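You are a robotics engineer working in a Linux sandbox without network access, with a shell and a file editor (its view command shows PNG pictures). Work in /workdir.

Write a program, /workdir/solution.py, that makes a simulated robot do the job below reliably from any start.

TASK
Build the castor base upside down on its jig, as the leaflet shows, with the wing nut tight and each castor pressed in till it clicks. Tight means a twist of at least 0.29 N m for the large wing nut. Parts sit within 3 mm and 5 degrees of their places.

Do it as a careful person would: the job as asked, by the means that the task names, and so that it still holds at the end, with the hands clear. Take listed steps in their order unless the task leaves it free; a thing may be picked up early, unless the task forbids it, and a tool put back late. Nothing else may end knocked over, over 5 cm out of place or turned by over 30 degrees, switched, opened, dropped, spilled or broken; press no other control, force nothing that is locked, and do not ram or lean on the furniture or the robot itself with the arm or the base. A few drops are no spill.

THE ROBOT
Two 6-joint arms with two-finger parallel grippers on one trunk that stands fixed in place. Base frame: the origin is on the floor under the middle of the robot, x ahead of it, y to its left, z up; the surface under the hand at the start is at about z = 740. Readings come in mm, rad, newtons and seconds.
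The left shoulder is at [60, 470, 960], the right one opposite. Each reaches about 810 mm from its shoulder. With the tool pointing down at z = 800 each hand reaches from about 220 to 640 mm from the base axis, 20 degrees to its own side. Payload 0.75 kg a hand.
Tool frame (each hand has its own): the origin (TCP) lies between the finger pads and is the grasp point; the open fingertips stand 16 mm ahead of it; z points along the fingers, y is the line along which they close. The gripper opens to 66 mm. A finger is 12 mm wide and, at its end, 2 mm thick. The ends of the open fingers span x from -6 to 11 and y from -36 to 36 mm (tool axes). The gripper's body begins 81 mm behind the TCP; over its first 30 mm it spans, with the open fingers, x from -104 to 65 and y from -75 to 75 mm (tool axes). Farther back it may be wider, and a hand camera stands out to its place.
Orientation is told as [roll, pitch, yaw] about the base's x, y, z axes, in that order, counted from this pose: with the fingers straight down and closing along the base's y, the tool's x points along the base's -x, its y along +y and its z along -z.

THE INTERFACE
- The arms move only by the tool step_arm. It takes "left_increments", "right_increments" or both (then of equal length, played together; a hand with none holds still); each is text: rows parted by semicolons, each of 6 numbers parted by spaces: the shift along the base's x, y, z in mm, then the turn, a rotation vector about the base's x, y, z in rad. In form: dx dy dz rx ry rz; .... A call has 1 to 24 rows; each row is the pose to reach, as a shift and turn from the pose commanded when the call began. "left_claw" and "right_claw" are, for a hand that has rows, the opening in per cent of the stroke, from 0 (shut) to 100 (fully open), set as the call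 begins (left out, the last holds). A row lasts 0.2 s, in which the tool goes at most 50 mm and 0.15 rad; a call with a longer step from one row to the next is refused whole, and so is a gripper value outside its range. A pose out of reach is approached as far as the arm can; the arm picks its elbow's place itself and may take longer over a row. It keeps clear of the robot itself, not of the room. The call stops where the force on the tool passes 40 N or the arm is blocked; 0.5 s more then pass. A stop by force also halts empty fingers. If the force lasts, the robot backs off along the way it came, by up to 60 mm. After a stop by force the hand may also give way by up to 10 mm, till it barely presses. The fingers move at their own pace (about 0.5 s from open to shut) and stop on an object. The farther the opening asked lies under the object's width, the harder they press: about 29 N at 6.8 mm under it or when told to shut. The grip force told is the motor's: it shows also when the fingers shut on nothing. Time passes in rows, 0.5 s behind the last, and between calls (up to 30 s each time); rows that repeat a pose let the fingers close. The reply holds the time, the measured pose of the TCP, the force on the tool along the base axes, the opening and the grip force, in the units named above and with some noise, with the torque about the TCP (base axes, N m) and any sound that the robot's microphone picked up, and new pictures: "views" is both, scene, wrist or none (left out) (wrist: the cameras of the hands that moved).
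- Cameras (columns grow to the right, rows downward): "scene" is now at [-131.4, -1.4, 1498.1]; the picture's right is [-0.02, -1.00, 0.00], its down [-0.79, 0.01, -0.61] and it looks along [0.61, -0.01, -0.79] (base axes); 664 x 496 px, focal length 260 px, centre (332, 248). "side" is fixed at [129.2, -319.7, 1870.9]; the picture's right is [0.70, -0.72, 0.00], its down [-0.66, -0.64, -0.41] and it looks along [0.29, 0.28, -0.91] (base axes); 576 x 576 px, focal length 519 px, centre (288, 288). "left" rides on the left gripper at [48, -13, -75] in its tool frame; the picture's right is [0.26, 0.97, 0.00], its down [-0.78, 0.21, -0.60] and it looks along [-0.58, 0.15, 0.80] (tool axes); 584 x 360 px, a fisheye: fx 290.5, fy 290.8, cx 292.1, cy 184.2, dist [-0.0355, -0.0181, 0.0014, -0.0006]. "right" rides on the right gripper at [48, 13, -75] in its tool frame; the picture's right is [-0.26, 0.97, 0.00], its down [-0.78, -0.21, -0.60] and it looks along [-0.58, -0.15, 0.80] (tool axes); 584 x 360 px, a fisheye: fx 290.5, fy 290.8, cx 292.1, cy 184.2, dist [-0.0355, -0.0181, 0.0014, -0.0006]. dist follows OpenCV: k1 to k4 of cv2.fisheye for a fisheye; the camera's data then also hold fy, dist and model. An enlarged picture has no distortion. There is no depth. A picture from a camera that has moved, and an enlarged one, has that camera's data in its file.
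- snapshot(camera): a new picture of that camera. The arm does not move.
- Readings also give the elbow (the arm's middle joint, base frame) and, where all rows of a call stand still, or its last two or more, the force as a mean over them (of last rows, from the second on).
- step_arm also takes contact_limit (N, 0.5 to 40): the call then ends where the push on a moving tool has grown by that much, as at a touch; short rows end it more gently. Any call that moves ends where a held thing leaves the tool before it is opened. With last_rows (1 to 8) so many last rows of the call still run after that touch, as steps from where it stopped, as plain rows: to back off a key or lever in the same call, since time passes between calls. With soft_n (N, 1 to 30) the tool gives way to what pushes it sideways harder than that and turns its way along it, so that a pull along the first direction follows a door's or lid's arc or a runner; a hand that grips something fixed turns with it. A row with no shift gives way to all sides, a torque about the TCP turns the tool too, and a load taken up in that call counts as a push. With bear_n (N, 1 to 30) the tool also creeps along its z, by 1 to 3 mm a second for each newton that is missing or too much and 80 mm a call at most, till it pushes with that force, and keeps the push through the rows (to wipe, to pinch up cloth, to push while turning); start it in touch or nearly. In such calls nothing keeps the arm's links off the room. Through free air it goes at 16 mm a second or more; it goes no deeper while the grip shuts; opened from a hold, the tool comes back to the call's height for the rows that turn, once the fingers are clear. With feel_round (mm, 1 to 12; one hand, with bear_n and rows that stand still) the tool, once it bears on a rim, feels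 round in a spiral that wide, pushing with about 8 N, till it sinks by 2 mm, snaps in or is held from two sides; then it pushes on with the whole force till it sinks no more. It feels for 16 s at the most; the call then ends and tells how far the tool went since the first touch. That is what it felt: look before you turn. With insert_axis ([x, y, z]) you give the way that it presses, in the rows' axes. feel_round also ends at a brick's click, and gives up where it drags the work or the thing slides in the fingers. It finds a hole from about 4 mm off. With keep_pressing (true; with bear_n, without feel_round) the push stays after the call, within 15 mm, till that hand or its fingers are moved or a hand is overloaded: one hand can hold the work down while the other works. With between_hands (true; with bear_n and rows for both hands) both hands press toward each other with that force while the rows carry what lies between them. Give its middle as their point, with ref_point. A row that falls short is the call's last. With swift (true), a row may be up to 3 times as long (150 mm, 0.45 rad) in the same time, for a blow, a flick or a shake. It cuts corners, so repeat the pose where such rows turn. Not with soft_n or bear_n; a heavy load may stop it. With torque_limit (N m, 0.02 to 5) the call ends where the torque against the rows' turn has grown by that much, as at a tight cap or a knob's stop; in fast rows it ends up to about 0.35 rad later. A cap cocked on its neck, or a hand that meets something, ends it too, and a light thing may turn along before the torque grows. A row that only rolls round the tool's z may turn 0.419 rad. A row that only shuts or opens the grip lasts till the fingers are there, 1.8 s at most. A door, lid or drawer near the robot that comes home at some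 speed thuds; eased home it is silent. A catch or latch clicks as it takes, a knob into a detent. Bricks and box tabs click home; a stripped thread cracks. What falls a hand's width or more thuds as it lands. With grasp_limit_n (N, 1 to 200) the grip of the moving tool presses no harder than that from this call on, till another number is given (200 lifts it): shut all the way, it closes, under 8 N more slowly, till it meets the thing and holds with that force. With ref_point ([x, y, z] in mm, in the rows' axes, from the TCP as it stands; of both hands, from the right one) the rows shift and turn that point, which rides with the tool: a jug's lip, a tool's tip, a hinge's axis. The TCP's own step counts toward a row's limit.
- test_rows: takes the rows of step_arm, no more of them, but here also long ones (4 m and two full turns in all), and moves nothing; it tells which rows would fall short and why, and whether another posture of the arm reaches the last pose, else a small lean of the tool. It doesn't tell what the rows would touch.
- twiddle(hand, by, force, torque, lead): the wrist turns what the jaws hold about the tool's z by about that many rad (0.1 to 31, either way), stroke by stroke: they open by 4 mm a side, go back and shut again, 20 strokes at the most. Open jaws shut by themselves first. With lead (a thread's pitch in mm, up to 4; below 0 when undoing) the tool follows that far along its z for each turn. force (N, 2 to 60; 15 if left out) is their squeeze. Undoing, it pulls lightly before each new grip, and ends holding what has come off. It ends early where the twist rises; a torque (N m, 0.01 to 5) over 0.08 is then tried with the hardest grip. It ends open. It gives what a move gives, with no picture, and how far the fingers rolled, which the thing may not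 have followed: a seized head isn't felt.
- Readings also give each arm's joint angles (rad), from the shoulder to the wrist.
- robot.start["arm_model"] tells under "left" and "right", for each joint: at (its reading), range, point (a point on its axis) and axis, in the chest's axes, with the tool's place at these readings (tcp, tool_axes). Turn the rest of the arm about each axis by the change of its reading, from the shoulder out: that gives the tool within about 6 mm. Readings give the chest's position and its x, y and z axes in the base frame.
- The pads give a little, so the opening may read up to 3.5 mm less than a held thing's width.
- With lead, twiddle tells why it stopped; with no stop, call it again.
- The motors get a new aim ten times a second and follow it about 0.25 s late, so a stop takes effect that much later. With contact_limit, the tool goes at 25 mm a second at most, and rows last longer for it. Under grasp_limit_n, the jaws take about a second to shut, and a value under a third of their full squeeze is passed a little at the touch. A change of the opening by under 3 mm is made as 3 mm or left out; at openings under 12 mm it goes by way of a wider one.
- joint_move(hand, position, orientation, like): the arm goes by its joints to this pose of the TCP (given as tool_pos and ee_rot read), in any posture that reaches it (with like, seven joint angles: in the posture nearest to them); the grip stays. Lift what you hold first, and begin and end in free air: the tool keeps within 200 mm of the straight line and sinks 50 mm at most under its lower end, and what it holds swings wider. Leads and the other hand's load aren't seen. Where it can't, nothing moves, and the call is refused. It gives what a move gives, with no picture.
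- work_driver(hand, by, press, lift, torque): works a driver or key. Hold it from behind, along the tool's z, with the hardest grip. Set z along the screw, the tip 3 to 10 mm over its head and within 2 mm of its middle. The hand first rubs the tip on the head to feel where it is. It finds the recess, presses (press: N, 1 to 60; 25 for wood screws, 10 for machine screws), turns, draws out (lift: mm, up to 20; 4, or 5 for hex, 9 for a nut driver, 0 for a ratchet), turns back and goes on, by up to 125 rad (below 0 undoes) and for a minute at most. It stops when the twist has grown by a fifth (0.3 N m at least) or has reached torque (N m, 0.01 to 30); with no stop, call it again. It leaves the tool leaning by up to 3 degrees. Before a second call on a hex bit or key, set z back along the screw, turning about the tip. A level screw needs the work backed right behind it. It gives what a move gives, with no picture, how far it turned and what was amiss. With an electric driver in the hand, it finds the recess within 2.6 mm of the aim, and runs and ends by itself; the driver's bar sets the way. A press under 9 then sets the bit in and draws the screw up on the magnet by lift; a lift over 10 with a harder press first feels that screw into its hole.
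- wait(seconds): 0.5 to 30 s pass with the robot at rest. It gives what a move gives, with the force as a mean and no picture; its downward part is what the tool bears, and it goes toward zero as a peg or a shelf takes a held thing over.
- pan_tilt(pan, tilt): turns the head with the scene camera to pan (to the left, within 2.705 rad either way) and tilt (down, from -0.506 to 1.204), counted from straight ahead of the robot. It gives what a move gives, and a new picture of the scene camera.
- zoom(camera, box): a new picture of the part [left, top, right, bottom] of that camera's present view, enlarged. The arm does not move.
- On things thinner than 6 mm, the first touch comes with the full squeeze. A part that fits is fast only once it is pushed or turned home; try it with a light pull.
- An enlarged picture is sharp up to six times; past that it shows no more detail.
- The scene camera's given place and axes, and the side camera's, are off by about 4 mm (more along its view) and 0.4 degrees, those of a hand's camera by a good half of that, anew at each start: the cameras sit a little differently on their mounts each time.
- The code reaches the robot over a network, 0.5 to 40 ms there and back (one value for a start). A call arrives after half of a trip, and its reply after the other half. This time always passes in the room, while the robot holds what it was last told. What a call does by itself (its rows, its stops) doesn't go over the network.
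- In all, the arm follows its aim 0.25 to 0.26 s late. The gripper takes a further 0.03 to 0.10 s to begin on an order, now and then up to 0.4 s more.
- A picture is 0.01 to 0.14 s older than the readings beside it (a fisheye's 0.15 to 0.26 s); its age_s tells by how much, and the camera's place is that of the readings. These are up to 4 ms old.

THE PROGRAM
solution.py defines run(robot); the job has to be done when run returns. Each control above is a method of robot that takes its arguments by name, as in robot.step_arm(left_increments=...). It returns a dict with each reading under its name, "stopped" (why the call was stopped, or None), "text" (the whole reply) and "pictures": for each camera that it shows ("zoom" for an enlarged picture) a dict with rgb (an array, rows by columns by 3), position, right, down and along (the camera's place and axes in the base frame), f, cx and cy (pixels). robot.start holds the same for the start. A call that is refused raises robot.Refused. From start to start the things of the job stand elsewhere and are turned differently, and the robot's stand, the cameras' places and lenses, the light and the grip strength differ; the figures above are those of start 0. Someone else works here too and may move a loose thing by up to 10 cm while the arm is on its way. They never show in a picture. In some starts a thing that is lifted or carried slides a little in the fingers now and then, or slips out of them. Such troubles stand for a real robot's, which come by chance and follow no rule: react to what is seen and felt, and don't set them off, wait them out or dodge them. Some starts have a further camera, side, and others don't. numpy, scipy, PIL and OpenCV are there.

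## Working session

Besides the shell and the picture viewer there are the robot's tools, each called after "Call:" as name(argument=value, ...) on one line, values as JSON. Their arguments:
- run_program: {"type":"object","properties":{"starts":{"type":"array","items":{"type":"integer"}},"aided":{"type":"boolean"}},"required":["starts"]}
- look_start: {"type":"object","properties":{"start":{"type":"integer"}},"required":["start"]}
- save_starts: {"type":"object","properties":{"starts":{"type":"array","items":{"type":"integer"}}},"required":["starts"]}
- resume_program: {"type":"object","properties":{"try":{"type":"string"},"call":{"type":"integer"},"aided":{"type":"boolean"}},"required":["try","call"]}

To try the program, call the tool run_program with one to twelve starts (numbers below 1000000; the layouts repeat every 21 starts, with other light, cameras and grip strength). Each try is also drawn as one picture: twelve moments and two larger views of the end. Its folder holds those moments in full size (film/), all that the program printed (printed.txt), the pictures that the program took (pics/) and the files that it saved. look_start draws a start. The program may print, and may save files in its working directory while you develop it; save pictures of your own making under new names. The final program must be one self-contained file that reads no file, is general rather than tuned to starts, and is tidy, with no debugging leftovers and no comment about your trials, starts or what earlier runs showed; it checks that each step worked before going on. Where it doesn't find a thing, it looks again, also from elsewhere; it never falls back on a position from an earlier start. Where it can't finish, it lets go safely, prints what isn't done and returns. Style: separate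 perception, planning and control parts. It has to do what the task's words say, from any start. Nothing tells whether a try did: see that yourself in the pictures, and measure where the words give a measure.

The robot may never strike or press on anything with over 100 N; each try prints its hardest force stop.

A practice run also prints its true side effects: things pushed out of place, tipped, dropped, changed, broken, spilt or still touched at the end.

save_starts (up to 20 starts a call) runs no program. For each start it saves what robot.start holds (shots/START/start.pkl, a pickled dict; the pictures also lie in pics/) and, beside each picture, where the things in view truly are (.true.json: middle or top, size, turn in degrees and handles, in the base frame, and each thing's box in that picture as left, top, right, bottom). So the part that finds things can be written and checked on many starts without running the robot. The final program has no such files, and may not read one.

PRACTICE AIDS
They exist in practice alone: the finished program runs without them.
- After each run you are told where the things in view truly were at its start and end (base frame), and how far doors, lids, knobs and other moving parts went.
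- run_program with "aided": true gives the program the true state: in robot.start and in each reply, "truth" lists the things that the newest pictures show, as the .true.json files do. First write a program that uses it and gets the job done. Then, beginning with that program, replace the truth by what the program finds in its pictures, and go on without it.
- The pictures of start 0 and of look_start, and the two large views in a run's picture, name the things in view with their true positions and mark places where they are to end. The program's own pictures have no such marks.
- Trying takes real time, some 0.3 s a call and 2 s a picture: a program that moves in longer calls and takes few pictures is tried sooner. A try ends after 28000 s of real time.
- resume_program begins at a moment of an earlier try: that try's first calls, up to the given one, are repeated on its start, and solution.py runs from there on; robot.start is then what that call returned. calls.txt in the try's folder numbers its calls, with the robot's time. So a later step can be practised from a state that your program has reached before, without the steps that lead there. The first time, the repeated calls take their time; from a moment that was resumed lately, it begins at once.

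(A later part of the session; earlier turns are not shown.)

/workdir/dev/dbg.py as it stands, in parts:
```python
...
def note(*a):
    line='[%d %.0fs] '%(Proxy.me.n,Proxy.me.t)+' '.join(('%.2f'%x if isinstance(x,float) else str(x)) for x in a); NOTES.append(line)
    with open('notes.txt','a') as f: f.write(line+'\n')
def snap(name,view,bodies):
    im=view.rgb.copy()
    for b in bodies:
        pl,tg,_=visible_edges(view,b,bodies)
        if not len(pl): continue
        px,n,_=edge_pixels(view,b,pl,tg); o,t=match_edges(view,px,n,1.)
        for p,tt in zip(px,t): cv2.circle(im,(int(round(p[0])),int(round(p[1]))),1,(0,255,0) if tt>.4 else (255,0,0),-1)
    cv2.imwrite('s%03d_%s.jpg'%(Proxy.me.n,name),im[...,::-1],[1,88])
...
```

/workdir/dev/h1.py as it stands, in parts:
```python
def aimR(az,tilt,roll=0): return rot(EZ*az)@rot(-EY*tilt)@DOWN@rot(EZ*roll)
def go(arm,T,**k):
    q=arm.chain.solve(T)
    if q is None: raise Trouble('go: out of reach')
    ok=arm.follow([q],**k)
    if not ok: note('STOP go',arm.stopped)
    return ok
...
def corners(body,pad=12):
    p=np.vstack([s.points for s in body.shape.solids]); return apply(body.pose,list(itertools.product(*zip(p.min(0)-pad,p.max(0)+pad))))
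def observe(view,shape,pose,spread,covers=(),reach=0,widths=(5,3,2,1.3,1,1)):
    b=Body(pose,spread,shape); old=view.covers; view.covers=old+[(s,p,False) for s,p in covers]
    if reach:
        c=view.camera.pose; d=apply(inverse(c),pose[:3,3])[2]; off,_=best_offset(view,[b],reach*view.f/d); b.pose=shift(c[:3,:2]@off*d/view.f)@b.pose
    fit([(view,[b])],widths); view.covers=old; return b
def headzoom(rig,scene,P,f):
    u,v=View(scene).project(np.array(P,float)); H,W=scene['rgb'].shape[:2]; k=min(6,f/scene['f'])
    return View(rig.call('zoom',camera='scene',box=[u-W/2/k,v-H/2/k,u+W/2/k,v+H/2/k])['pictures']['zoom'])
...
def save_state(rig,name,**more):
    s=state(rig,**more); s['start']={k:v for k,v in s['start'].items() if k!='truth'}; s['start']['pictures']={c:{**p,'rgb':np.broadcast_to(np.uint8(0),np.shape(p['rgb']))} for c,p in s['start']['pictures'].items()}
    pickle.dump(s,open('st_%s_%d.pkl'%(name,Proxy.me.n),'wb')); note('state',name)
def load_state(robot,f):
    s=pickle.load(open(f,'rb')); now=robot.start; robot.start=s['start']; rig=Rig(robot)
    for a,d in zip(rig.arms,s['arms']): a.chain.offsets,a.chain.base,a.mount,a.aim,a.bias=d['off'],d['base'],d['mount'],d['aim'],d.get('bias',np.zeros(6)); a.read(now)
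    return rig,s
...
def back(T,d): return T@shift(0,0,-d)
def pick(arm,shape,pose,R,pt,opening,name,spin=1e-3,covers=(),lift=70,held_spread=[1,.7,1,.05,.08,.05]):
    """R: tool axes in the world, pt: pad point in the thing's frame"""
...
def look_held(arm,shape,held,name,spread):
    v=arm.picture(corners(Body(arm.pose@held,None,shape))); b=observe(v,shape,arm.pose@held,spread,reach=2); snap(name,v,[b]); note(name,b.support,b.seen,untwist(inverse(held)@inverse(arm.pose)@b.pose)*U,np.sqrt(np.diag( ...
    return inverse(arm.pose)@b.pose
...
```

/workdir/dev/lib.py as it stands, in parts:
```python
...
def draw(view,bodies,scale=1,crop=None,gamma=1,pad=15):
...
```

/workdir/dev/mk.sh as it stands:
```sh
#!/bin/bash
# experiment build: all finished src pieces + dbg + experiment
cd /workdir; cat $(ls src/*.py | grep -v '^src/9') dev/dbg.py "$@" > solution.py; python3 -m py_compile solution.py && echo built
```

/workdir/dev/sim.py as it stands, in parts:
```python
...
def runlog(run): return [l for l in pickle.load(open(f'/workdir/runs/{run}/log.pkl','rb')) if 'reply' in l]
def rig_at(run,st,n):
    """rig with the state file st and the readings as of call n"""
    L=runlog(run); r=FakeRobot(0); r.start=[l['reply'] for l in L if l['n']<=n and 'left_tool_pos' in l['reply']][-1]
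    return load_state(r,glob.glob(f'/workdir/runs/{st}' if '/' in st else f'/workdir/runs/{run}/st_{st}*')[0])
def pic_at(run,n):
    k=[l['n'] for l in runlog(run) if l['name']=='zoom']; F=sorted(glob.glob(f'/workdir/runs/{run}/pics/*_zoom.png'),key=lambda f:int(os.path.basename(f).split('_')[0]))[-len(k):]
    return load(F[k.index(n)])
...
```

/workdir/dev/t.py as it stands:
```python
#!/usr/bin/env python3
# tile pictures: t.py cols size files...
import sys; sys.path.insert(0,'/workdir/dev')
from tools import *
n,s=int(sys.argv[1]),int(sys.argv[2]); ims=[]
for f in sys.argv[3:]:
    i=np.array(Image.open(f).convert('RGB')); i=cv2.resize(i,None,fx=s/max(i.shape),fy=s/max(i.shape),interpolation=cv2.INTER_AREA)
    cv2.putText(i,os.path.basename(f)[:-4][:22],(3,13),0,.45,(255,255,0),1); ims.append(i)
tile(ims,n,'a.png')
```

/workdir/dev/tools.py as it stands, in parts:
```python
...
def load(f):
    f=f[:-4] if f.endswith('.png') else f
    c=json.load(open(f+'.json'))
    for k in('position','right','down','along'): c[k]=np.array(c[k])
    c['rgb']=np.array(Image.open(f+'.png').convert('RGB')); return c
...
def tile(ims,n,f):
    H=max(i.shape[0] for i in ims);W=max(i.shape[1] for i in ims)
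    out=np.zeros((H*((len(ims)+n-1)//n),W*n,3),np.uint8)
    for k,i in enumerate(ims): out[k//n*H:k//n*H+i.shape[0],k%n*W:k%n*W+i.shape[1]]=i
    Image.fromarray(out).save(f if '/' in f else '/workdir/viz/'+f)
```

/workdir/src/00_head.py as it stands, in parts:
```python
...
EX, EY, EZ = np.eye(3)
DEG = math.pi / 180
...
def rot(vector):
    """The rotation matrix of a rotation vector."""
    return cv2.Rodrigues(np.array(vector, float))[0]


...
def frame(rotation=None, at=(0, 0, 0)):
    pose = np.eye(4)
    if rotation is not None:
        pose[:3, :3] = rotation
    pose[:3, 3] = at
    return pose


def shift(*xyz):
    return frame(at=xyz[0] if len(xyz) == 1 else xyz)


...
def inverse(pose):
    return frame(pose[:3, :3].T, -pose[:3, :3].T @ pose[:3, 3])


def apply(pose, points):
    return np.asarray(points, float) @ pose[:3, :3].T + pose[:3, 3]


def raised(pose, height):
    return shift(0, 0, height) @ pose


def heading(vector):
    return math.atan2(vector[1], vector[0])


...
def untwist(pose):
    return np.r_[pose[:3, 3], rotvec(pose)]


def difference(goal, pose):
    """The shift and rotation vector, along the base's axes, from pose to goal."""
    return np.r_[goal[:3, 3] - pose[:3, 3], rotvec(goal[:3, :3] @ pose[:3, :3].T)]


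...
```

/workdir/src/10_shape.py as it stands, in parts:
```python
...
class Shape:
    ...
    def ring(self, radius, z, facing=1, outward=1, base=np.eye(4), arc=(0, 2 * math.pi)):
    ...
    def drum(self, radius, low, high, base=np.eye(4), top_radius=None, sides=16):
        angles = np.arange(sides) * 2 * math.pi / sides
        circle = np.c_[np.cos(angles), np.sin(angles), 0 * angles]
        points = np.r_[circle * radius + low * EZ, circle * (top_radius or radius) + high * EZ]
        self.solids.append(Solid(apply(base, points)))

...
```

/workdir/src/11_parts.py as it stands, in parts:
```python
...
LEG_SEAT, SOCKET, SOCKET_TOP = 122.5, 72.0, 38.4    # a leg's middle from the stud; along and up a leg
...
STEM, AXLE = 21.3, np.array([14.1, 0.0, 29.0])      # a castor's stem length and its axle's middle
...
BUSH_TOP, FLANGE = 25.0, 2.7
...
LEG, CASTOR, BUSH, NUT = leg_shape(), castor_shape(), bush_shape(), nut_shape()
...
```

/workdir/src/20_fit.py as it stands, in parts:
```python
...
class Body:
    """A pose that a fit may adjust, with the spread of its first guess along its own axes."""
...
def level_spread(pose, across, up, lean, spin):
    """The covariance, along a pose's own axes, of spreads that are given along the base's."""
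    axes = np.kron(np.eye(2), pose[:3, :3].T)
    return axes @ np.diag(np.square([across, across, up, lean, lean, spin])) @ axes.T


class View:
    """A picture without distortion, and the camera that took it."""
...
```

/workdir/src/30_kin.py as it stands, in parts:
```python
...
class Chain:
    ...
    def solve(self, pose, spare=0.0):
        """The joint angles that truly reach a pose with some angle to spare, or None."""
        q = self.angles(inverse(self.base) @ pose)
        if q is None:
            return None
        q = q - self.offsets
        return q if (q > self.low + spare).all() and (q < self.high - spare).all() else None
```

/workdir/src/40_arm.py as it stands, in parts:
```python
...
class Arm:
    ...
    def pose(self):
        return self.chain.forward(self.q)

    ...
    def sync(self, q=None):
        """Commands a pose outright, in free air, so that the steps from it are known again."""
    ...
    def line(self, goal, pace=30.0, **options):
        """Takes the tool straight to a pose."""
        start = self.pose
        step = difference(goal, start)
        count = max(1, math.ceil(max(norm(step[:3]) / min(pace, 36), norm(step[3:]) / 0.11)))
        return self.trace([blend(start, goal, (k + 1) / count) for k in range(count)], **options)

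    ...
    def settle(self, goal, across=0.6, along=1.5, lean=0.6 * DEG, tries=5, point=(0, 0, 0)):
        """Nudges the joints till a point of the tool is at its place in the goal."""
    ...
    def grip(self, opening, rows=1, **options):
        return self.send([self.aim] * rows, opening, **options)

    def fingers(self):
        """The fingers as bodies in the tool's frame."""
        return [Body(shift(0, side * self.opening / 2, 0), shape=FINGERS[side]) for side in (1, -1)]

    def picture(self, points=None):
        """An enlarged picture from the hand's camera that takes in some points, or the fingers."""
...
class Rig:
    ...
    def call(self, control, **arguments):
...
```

```bash
cd /workdir; cat runs/015_start0/notes.txt; Z=($(ls runs/015_start0/pics/*zoom.png | tail -3));  dev/t.py 4 350 runs/015_start0/s*_{bush_held,socket,b_in,b_pressed,castor,castor_held,turned}.jpg ${Z[0]} ${Z[2]}
```

```text
[1 83s] True
[2 84s] True
[6 93s] pushed [-0.1  -1.   -0.01 -0.1   0.08 -0.41] [-4.4  8.   0.9]
[11 104s] bush 0.77 120 [ 1.38 -2.51  1.26 -0.1   0.08  0.  ]
[13 107s] miss [ 0.33  0.63  1.28  0.15 -0.22  0.12]
[15 109s] miss [ 0.22  0.94  1.38  0.24 -0.31 -0.05] [0.9 1.3 0.2]
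[16 110s] grip 23.20 29.20 [-0.08  1.31  1.47  0.28 -0.11 -0.17]
[17 112s] lift 23.20 [ 1.3  1.  -2.9]
[18 112s] bush_held 0.63 129 [ 0.47  0.02 -0.08 -0.45 -0.55 -0.  ] [0.11 0.1  0.16 0.24 0.22 2.87]
[21 115s] leg 0.79 373 [-1.66 -1.27 -0.38  0.04 -0.09  0.46] [0.18 0.13 0.27 0.2  0.15 0.06]
[22 115s] bush_h2 0.57 130 [ 0.04  0.   -0.09 -0.04 -0.01  0.  ] [0.11 0.11 0.16 0.25 0.22 1.15]
[24 117s] at [ -0.19  -0.1    6.     0.18  -0.3  142.65] [1.  1.2 1.6]
[25 118s] down -4 False [ -0.45  -1.26  -2.49  -0.03  -0.04 142.55] [ 0.3 -0.5  2.3] []
[26 120s] down -12 False [ -0.59  -1.04 -10.66  -0.04  -0.03 142.58] [-0.2  0.7  1.2] []
[27 122s] down -20 False [ -0.88  -1.37 -18.23  -0.04  -0.   142.26] [ 0.  -0.8  2.7] []
[28 122s] bush_h3 0.51 129 [-0.11  0.16  0.19  0.47 -0.   -0.  ] [0.24 0.23 0.21 0.49 0.44 1.15]
[31 124s] b_in 0.57 [ -0.22   0.03 -21.87   0.32  -0.73   0.  ]
[33 127s] press 5 [-1.03 -1.02  2.23 -0.35  0.28  0.21] [-1.3 -2.5  0.7] []
[34 128s] press 0 [-0.66 -0.3   1.45 -0.18  0.11 -0.18] [-2.3 -2.8  8.2] []
[35 129s] press -6 [ 0.12  0.72  1.37  0.02 -0.09 -0.17] [-4.8 -6.  17.3] []
[36 131s] press -12 [ 0.58  1.42  1.27  0.47 -0.14 -0.28] [-7.  -8.9 28.3] []
[37 132s] press -18 [ 0.36  1.64  1.89  0.79 -0.46 -0.21] [-1.3 -1.3  0.5] []
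[39 134s] b_pressed 0.49 [ -0.18  -0.38 -20.62   2.32  -0.97   0.02]
[39 134s] state bush
[39 134s] 0 [-0.09  0.52  1.86  0.03  0.77  2.36]
[43 142s] castor 0.69 342 [-1.34 -0.67  0.5   0.23 -0.1   0.07]
[45 145s] miss [-0.36 -0.48  0.29 -0.15 -0.08 -0.  ]
[45 145s] miss [-0.36 -0.48  0.29 -0.15 -0.08 -0.  ] [ 0.9 -0.5  1.2]
[46 146s] grip 38.60 29.90 [-0.58 -0.2   0.47  0.05 -0.06 -0.06]
[47 148s] lift 38.60 [ 1.  -0.3 -3.1]
[48 148s] castor_held 0.68 327 [ 0.33  0.52  0.03  0.03 -0.6  -0.24] [0.05 0.09 0.05 0.09 0.11 0.12]
[48 148s] state castor
[49 151s] turned [ 0.22 -0.23  2.28  0.81  0.5   2.08] False 38.60
[50 151s] 0.68 [ 0.15 -0.45  0.1  -0.09 -0.28  0.09]
[52 155s] turned [-0.22  0.5   1.89  1.29  1.86  0.72] False 38.60
[53 155s] 0.71 [ 0.18 -0.84  0.1  -0.21 -0.12  0.46]
```

View /workdir/viz/a.png

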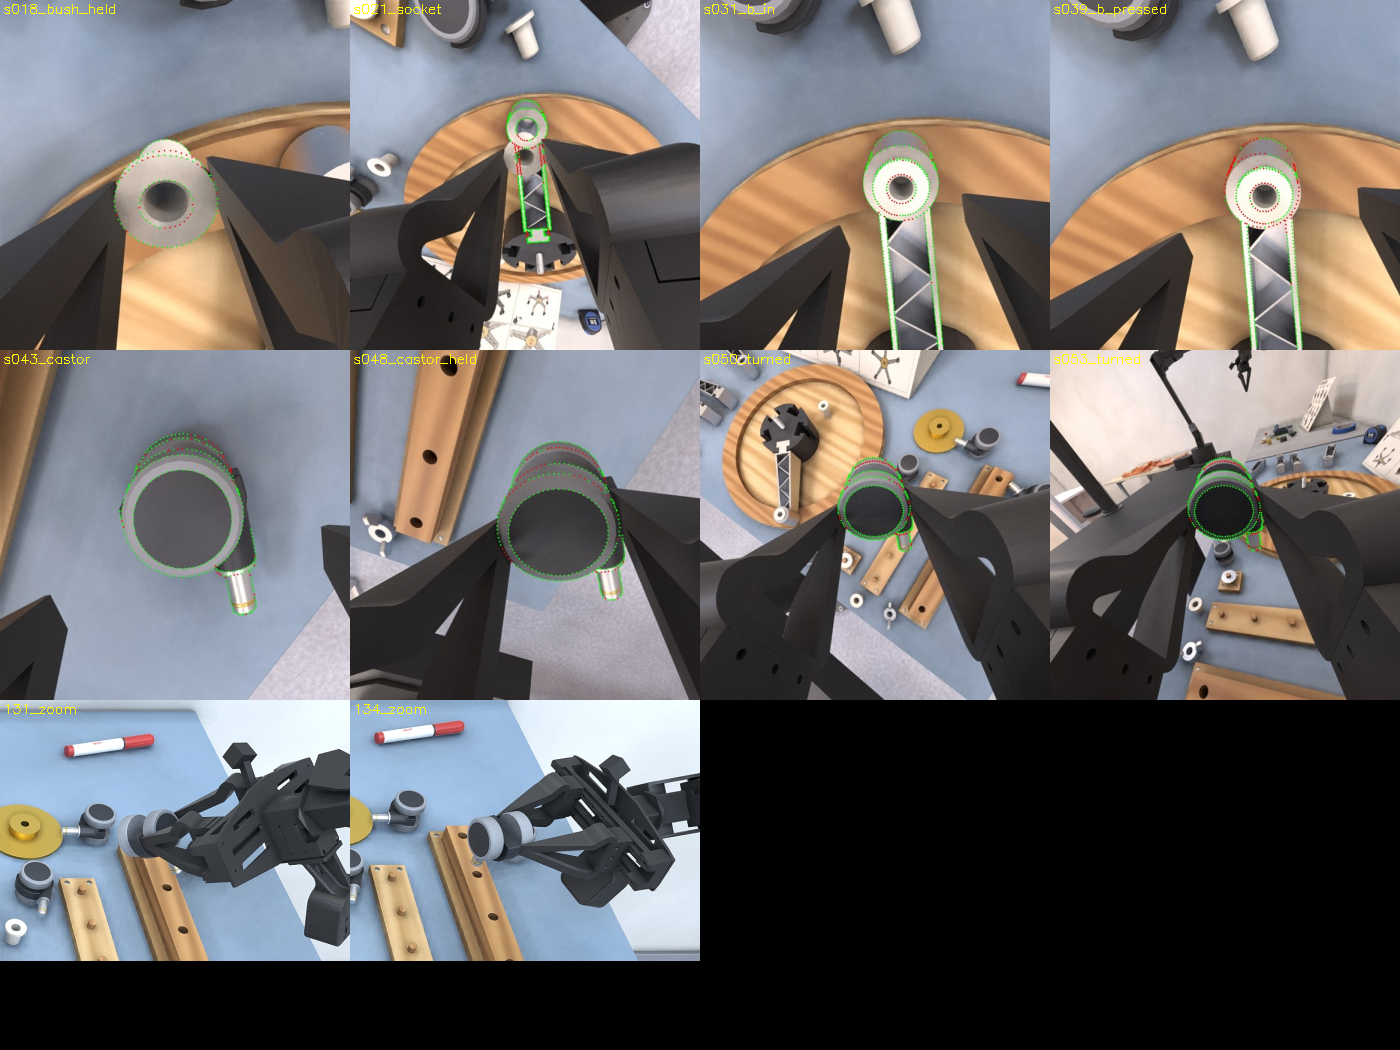

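```bash
cd /workdir
cat > dev/e_8.py <<'EOF'
def snd(rig): return [l for l in rig.text.split('\n') if 'sound' in l or 'click' in l or 'heard' in l]
def main(robot):
    rig,s=load_state(robot,'/workdir/runs/015_start0/st_bush_39.pkl'); L,R=rig.arms; H=s['hub']; leg=s['leg']; sock=leg@shift(SOCKET,0,SOCKET_TOP+FLANGE); R.sync()
    scene=rig.call('pan_tilt',pan=0,tilt=.85)['pictures']['scene']; TIP=np.array([3.8,0,16.2])
    C=pickle.load(open('/workdir/dev/castor0.pkl','rb')); z=C[:3,2]; A=aimR(heading(-z),30*DEG,math.pi); R.line(raised(R.pose,80))
    up=np.sign(C[2,1]); held=pick(R,CASTOR,C,A,AXLE+[0,up*12,0],62,'castor',spin=.1,lift=140,held_spread=[1,1,1,.05,.08,.05])
    best=None
    for a in np.arange(24)*15*DEG:
        G=frame(rot(EZ*a),sock[:3,3])@inverse(held); q=R.chain.solve(G,.15); q2=R.chain.solve(raised(G,70),.1)
        if q is not None and q2 is not None:
            c=G[:3,2]@leg[:3,0]; note(a/DEG,q,c)
            if best is None or c<best[0]: best=(c,a)
    goal=lambda z:frame(rot(EZ*best[1]),sock[:3,3]+[0,0,z])@inverse(held)
    go(R,goal(130)); R.line(goal(50)); held=look_held(R,CASTOR,held,'c_h2',[1,1,1,.03,.05,.03]); pt=apply(held,[0,0,-STEM])
    R.line(goal(STEM+6),pace=10); R.settle(goal(STEM+5),.6,2,.7*DEG,point=pt); note('at',untwist(inverse(sock)@R.pose@held)*U,R.force); headzoom(rig,scene,sock[:3,3],1560); R.picture()
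    for z in(STEM-4,STEM-11,2,-8):
        R.line(goal(z),pace=4,free=False); note('down',z,R.stopped,untwist(inverse(sock)@R.pose@held)*U,R.force,snd(rig))
    held=look_held(R,CASTOR,held,'c_h3',[1,1,1,.03,.05,.03]); R.line(R.pose,free=False); C=R.pose@held; R.grip(62,2); R.line(back(R.pose,50)); R.line(raised(R.pose,70)); headzoom(rig,scene,sock[:3,3],1560)
    az=heading(sock[:3,3]-R.chain.shoulder)
    for roll in(0,1.5):
        A=aimR(az,0,roll); go(R,frame(A,C[:3,3]+[0,0,95]+A[:,0]*-20)); v=R.picture(corners(Body(C,None,CASTOR))); b=observe(v,CASTOR,C,level_spread(C,2,4,.05,.2),reach=6); snap('stands',v,[b]); C=b.pose; note('stands',b.support,untwist(inverse(sock)@C)*U)
    save_state(rig,'stands',hub=H,leg=leg,castor=C)
EOF
dev/mk.sh dev/h1.py dev/e_8.py
```

```text
built
```

Call:
resume_program(try="015_start0", call=95)

```text
start 0: the program ran to its end; ended at 177 s after 33 calls; force stops 1, the hardest at 44 N; side effects: none; picture: runs/016_start0/film.png
truly, at the start (base frame, mm): stool leg middle [405.0, 237.0, 760.0], turned 5.0 degrees; castor bush middle [279.0, -311.0, 752.0], turned 180.0 degrees; stool leg middle [338.0, 379.0, 760.0], turned -111.0 degrees; castor bush middle [358.0, -165.0, 752.0], turned -89.0 degrees; stool leg middle [452.0, 390.0, 760.0], turned 89.0 degrees; castor bush middle [290.0, -134.0, 750.0], turned -36.0 degrees; stool leg middle [514.0, 373.0, 760.0], turned 90.0 degrees; castor bush middle [597.0, -15.0, 764.0], turned 129.0 degrees; stool leg middle [646.0, 360.0, 760.0], turned -109.0 degrees; castor bush middle [484.0, -227.0, 752.0], turned 160.0 degrees; clamp disc middle [670.0, -269.0, 748.0], turned -97.0 degrees; clamp washer middle [330.0, -250.0, 763.0], turned -90.0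 degrees; stool castor middle [293.0, -167.0, 761.0], turned 28.0 degrees; stool castor middle [663.0, -341.0, 761.0], turned -1.0 degrees; stool castor middle [448.0, -515.0, 761.0], turned 132.0 degrees; stool castor middle [536.0, -255.0, 761.0], turned 74.0 degrees
truly, at the end (base frame, mm): stool leg middle [402.0, -57.0, 782.0], turned -143.0 degrees; castor bush middle [279.0, -311.0, 752.0], turned 180.0 degrees; stool leg middle [338.0, 379.0, 760.0], turned -111.0 degrees; castor bush middle [344.0, -101.0, 790.0], turned -90.0 degrees; stool leg middle [452.0, 390.0, 760.0], turned 89.0 degrees; castor bush middle [290.0, -134.0, 750.0], turned -36.0 degrees; stool leg middle [514.0, 373.0, 760.0], turned 90.0 degrees; castor bush middle [597.0, -15.0, 764.0], turned 129.0 degrees; stool leg middle [646.0, 360.0, 760.0], turned -109.0 degrees; castor bush middle [484.0, -227.0, 752.0], turned 160.0 degrees; clamp disc middle [670.0, -269.0, 748.0], turned -97.0 degrees; clamp washer middle [330.0, -250.0, 763.0], turned -90.0 degrees; stool castor middle [293.0, -167.0, 761.0], turned 28.0 degrees; stool castor middle [663.0, -341.0, 761.0], turned -1.0 degrees; stool castor middle [351.0, -57.0, 798.0], turned -152.0 degrees; stool castor middle [536.0, -255.0, 761.0], turned 74.0 degrees
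```

```bash
cd /workdir; cat runs/016_start0/notes.txt; Z=($(ls runs/016_start0/pics/*zoom.png | tail -6));  dev/t.py 3 450 runs/016_start0/s*_c_h2.jpg ${Z[0]} ${Z[1]} ${Z[3]} ${Z[4]} ${Z[5]}
```

```text
[6 142s] castor 0.69 344 [-2.12 -1.28  1.08  0.22  0.08  0.05]
[8 145s] miss [ 0.23 -0.45 -0.49 -0.08  0.06 -0.16]
[8 145s] miss [ 0.23 -0.45 -0.49 -0.08  0.06 -0.16] [1.  1.2 1.1]
[9 146s] grip 38.60 29.30 [ 0.01  0.14 -0.4   0.11  0.15 -0.28]
[10 149s] lift 38.60 [ 0.8 -0.2 -3. ]
[11 149s] castor_held 0.75 248 [ 0.03 -0.08 -0.09  0.18 -0.19  0.2 ] [0.05 0.1  0.06 0.19 0.16 0.31]
[11 149s] 45.00 [ 1.27  0.97  1.1  -0.84  1.73  2.28] -0.12
[11 149s] 60.00 [ 1.31  0.82  1.39 -0.96  1.49  2.29] -0.34
[11 149s] 75.00 [ 1.34  0.7   1.65 -1.12  1.27  2.32] -0.53
[11 149s] 90.00 [ 1.34  0.59  1.89 -1.35  1.07  2.4 ] -0.69
[11 149s] 105.00 [ 1.3   0.5   2.1  -1.67  0.89  2.52] -0.80
[11 149s] 120.00 [ 1.22  0.42  2.26 -2.11  0.77  2.72] -0.86
[11 149s] 165.00 [ 0.71  0.39  2.35  2.4   0.75 -2.8 ] -0.68
[11 149s] 180.00 [ 0.58  0.44  2.23  1.9   0.85 -2.6 ] -0.52
[11 149s] 195.00 [ 0.51  0.52  2.05  1.51  1.01 -2.45] -0.32
[11 149s] 210.00 [ 0.48  0.61  1.84  1.24  1.2  -2.37] -0.10
[11 149s] 225.00 [ 0.49  0.73  1.6   1.04  1.41 -2.33] 0.12
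[11 149s] 240.00 [ 0.52  0.86  1.33  0.89  1.64 -2.32] 0.34
[11 149s] 255.00 [ 0.57  1.    1.02  0.78  1.88 -2.33] 0.54
[14 155s] c_h2 0.74 248 [ 1.73 -0.56 -0.84 -0.13 -3.39 -0.52] [0.05 0.1  0.06 0.18 0.15 0.3 ]
[17 158s] at [ -0.73   0.14  27.29   0.1   -0.54 -96.47] [-0.5 -1.7  0.7]
[20 160s] down 17.30 False [ -0.03   1.22  19.7    0.11   0.28 -96.1 ] [-1.6  0.2  3.4] []
[21 161s] down 10.30 False [ -1.98  -0.31  11.97  -0.22   0.08 -96.14] [-1.1 -2.   1.9] []
[22 163s] down 2 False [ -1.69   0.75   4.58  -0.1    0.58 -95.81] [0.3 2.2 2.5] []
[23 164s] down -8 False [ -4.59  -2.69  -0.79  -0.2    1.54 -95.02] [-2.6 -3.2  7.9] []
[24 164s] c_h3 0.56 248 [-0.94  0.01  0.44 -0.06  1.82  0.16] [0.1  0.15 0.1  0.29 0.23 0.36]
[31 174s] stands 0.21 [ -2.8   -1.35  -0.04   1.15   4.96 -94.68]
[33 177s] stands 0.21 [ -0.24  -0.81   0.42   0.99   1.62 -93.43]
[33 177s] state stands
```

View /workdir/viz/a.png

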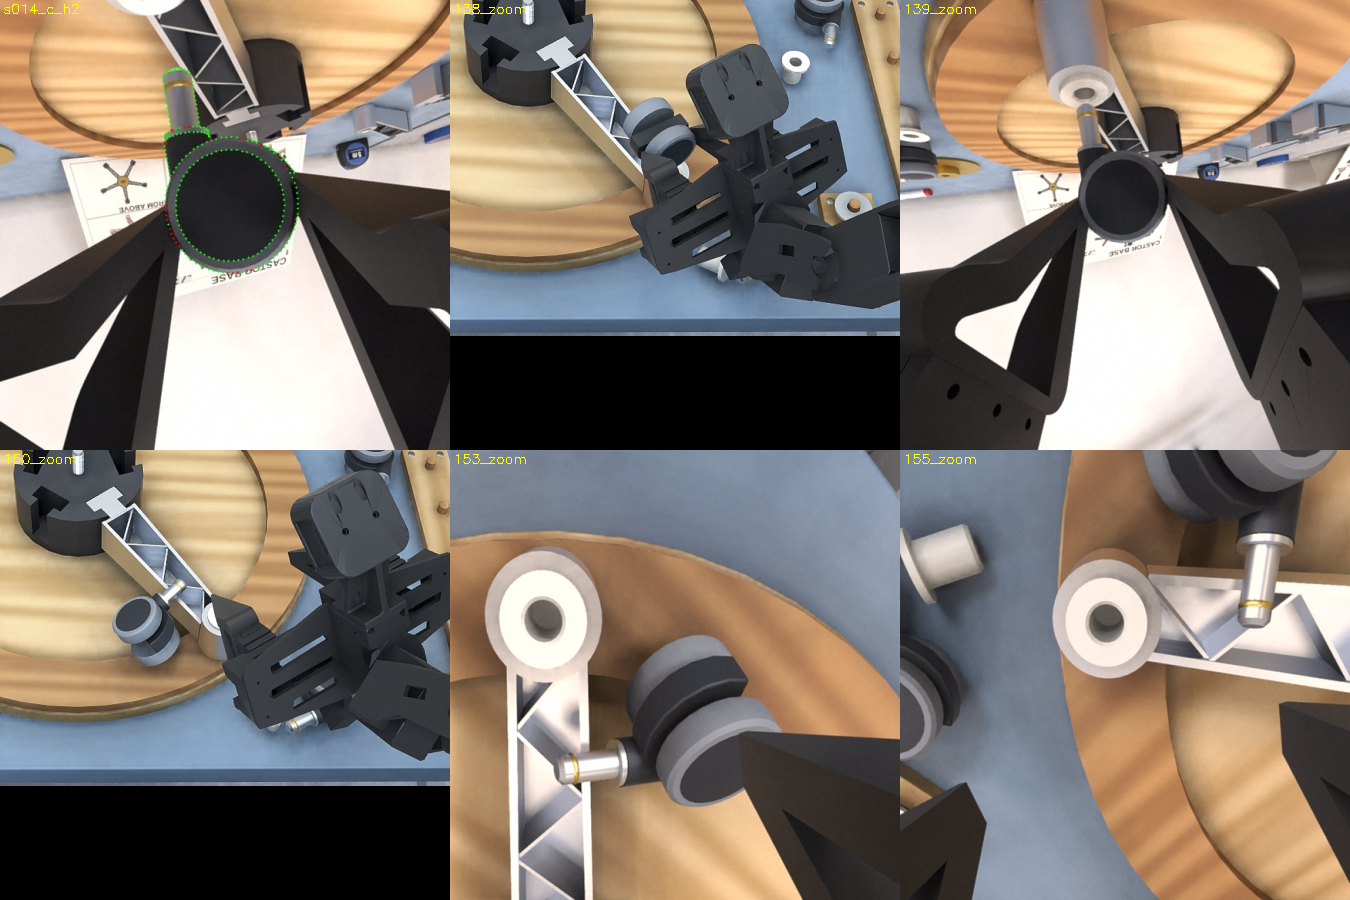

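```bash
cd /workdir/dev; python3 -c "
from sim import *
run='016_start0'; ims=[]
for n in (19,24):
    rig,s=rig_at(run,'stands',n); R=rig.right; v=View(pic_at(run,n),Body(R.pose@R.mount)); leg=s['leg']
    b=Body(leg,None,LEG); bu=Body(leg@shift(SOCKET,0,SOCKET_TOP+FLANGE-25),None,BUSH)
    ims.append(draw(v,[b,bu],1.2))
tile(ims,2,'a.png')
"; sed -n '/^\[31/,$p' ../runs/015_start0/notes.txt | head -1; grep -n -i "click\|thud\|sound" ../runs/016_start0/printed.txt; python3 -c "
from sim import *
for l in runlog('016_start0')[18:28]:
    t=l['reply'].get('text',''); print(l['n'],l['reply'].get('stopped'),[x for x in t.split('\n') if not x.startswith(('left_','right_','chest','head','t:','right j'))][:3])
"
```

```text
[31 124s] b_in 0.57 [ -0.22   0.03 -21.87   0.32  -0.73   0.  ]
19 None ['0.90 times; it has an f, cx and cy of its own']
20 None ['stops so far: 1, the hardest at 44 N']
21 None ['stops so far: 1, the hardest at 44 N']
22 None ['stops so far: 1, the hardest at 44 N']
23 None ['stops so far: 1, the hardest at 44 N']
24 None ['1.41 times; it has an f, cx and cy of its own']
25 None ['stops so far: 1, the hardest at 44 N']
26 None ['stops so far: 1, the hardest at 44 N']
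27 None ['stops so far: 1, the hardest at 44 N']
28 None ['stops so far: 1, the hardest at 44 N']
```

View /workdir/viz/a.png

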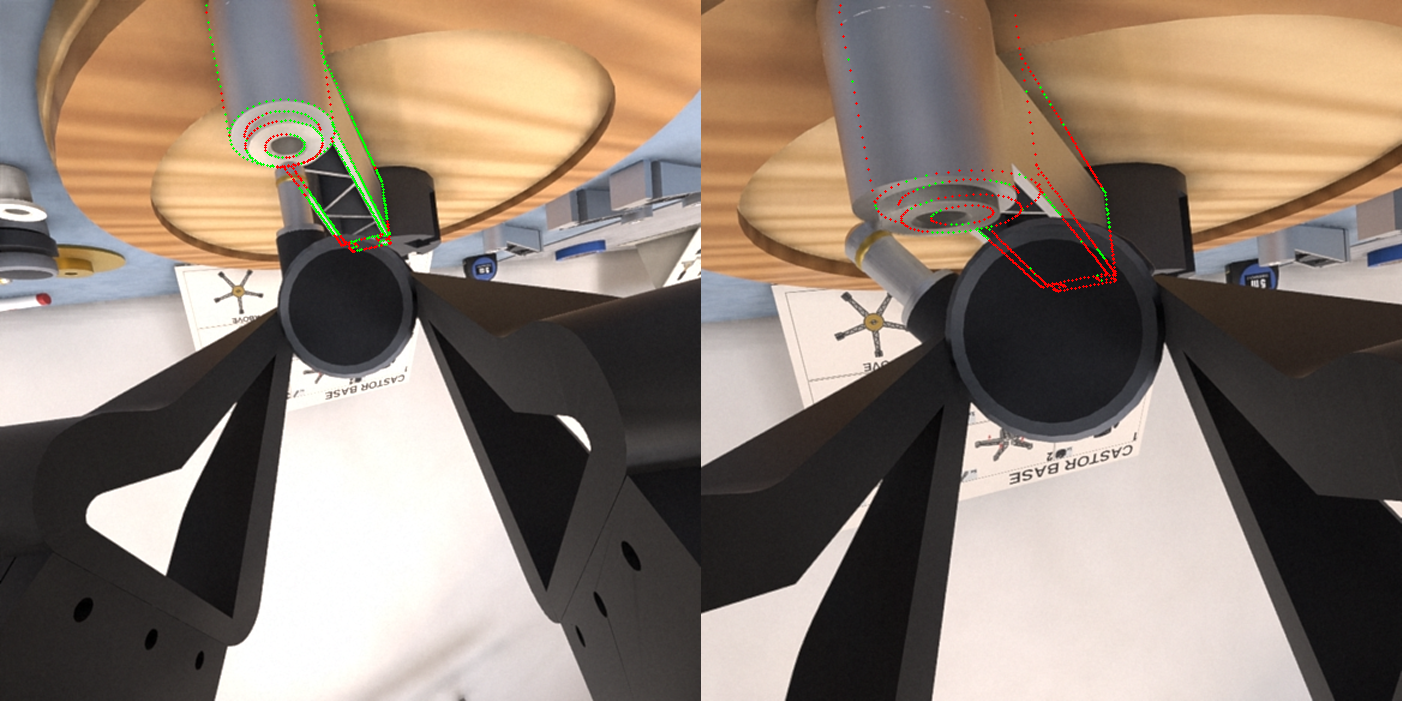

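```bash
cd /workdir/dev; cat > t2.py <<'EOF'
from sim import *
run='016_start0'; ims=[]
rig,s=rig_at(run,'stands',19); R=rig.right; v=View(pic_at(run,19),Body(R.pose@R.mount)); v.covers=[(b.shape,inverse(R.mount)@b.pose,True) for b in R.fingers()]; leg=s['leg']
import copy
S=copy.deepcopy(LEG); S.edges=S.edges[~((abs(np.hypot(S.edges[:,0]-72,S.edges[:,1])-9.45)<.1))]
so=shift(SOCKET,0,0); S.step=1.; S.ring(12.5,SOCKET_TOP+FLANGE,base=so); S.ring(12.5,SOCKET_TOP,-1,base=so); S.ring(5.3,SOCKET_TOP+FLANGE,outward=-1,base=so); S.drum(12.5,SOCKET_TOP,SOCKET_TOP+FLANGE,so)
sock=leg@shift(SOCKET,0,SOCKET_TOP+FLANGE)
C=frame(rot(EZ*120*DEG),sock[:3,3]+[0,0,27.3])
c=observe(v,CASTOR,C,[2,2,2,.05,.05,.05],reach=3)
l=observe(v,S,leg,level_spread(leg,3,2,.01,.03),covers=[(CASTOR,c.pose)],reach=4)
print(l.support,difference(l.pose@so,leg@so)*U,np.sqrt(np.diag(l.covariance))*U); print(c.support,difference(c.pose,C)*U,np.sqrt(np.diag(c.covariance))*U)
print('tip-hole',apply(c.pose,[0,0,-STEM])-apply(l.pose,[SOCKET,0,SOCKET_TOP+FLANGE]),'view',v.camera.pose[:3,2])
ims.append(draw(v,[l,c],2.2)[100:800,300:850])
g=lambda a:(255*(a/255.)**.45).astype(np.uint8)
ims.append(cv2.resize(g(pic_at(run,31)['rgb'][200:500,120:480]),None,fx=1.5,fy=1.5,interpolation=cv2.INTER_CUBIC))
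log=pickle.load(open('/workdir/runs/008_start0/log.pkl','rb'))
for l in [l for l in log if l['tag']=='castor'][:2]+[l for l in log if l['tag']=='washer'][1:2]: ims.append(g(l['pic']['rgb'])[:,:550])
ims.append(g(pic_at('011_start0',9)['rgb'])[:,:550])
tile([cv2.resize(i,None,fx=.75,fy=.75,interpolation=cv2.INTER_AREA) for i in ims],3,'a.png')
EOF
python3 t2.py
```

```text
0.7468437923261719 [ 0.679  0.449  0.052 -0.425 -0.273 -0.767] [0.344 0.108 0.192 0.155 0.12  0.076]
0.7219623117060673 [ 0.673  0.36  -0.075  0.018  0.359 -0.517] [0.081 0.155 0.084 0.276 0.24  0.463]
tip-hole [ 0.055 -0.391  5.876] view [0.929 0.355 0.105]
```

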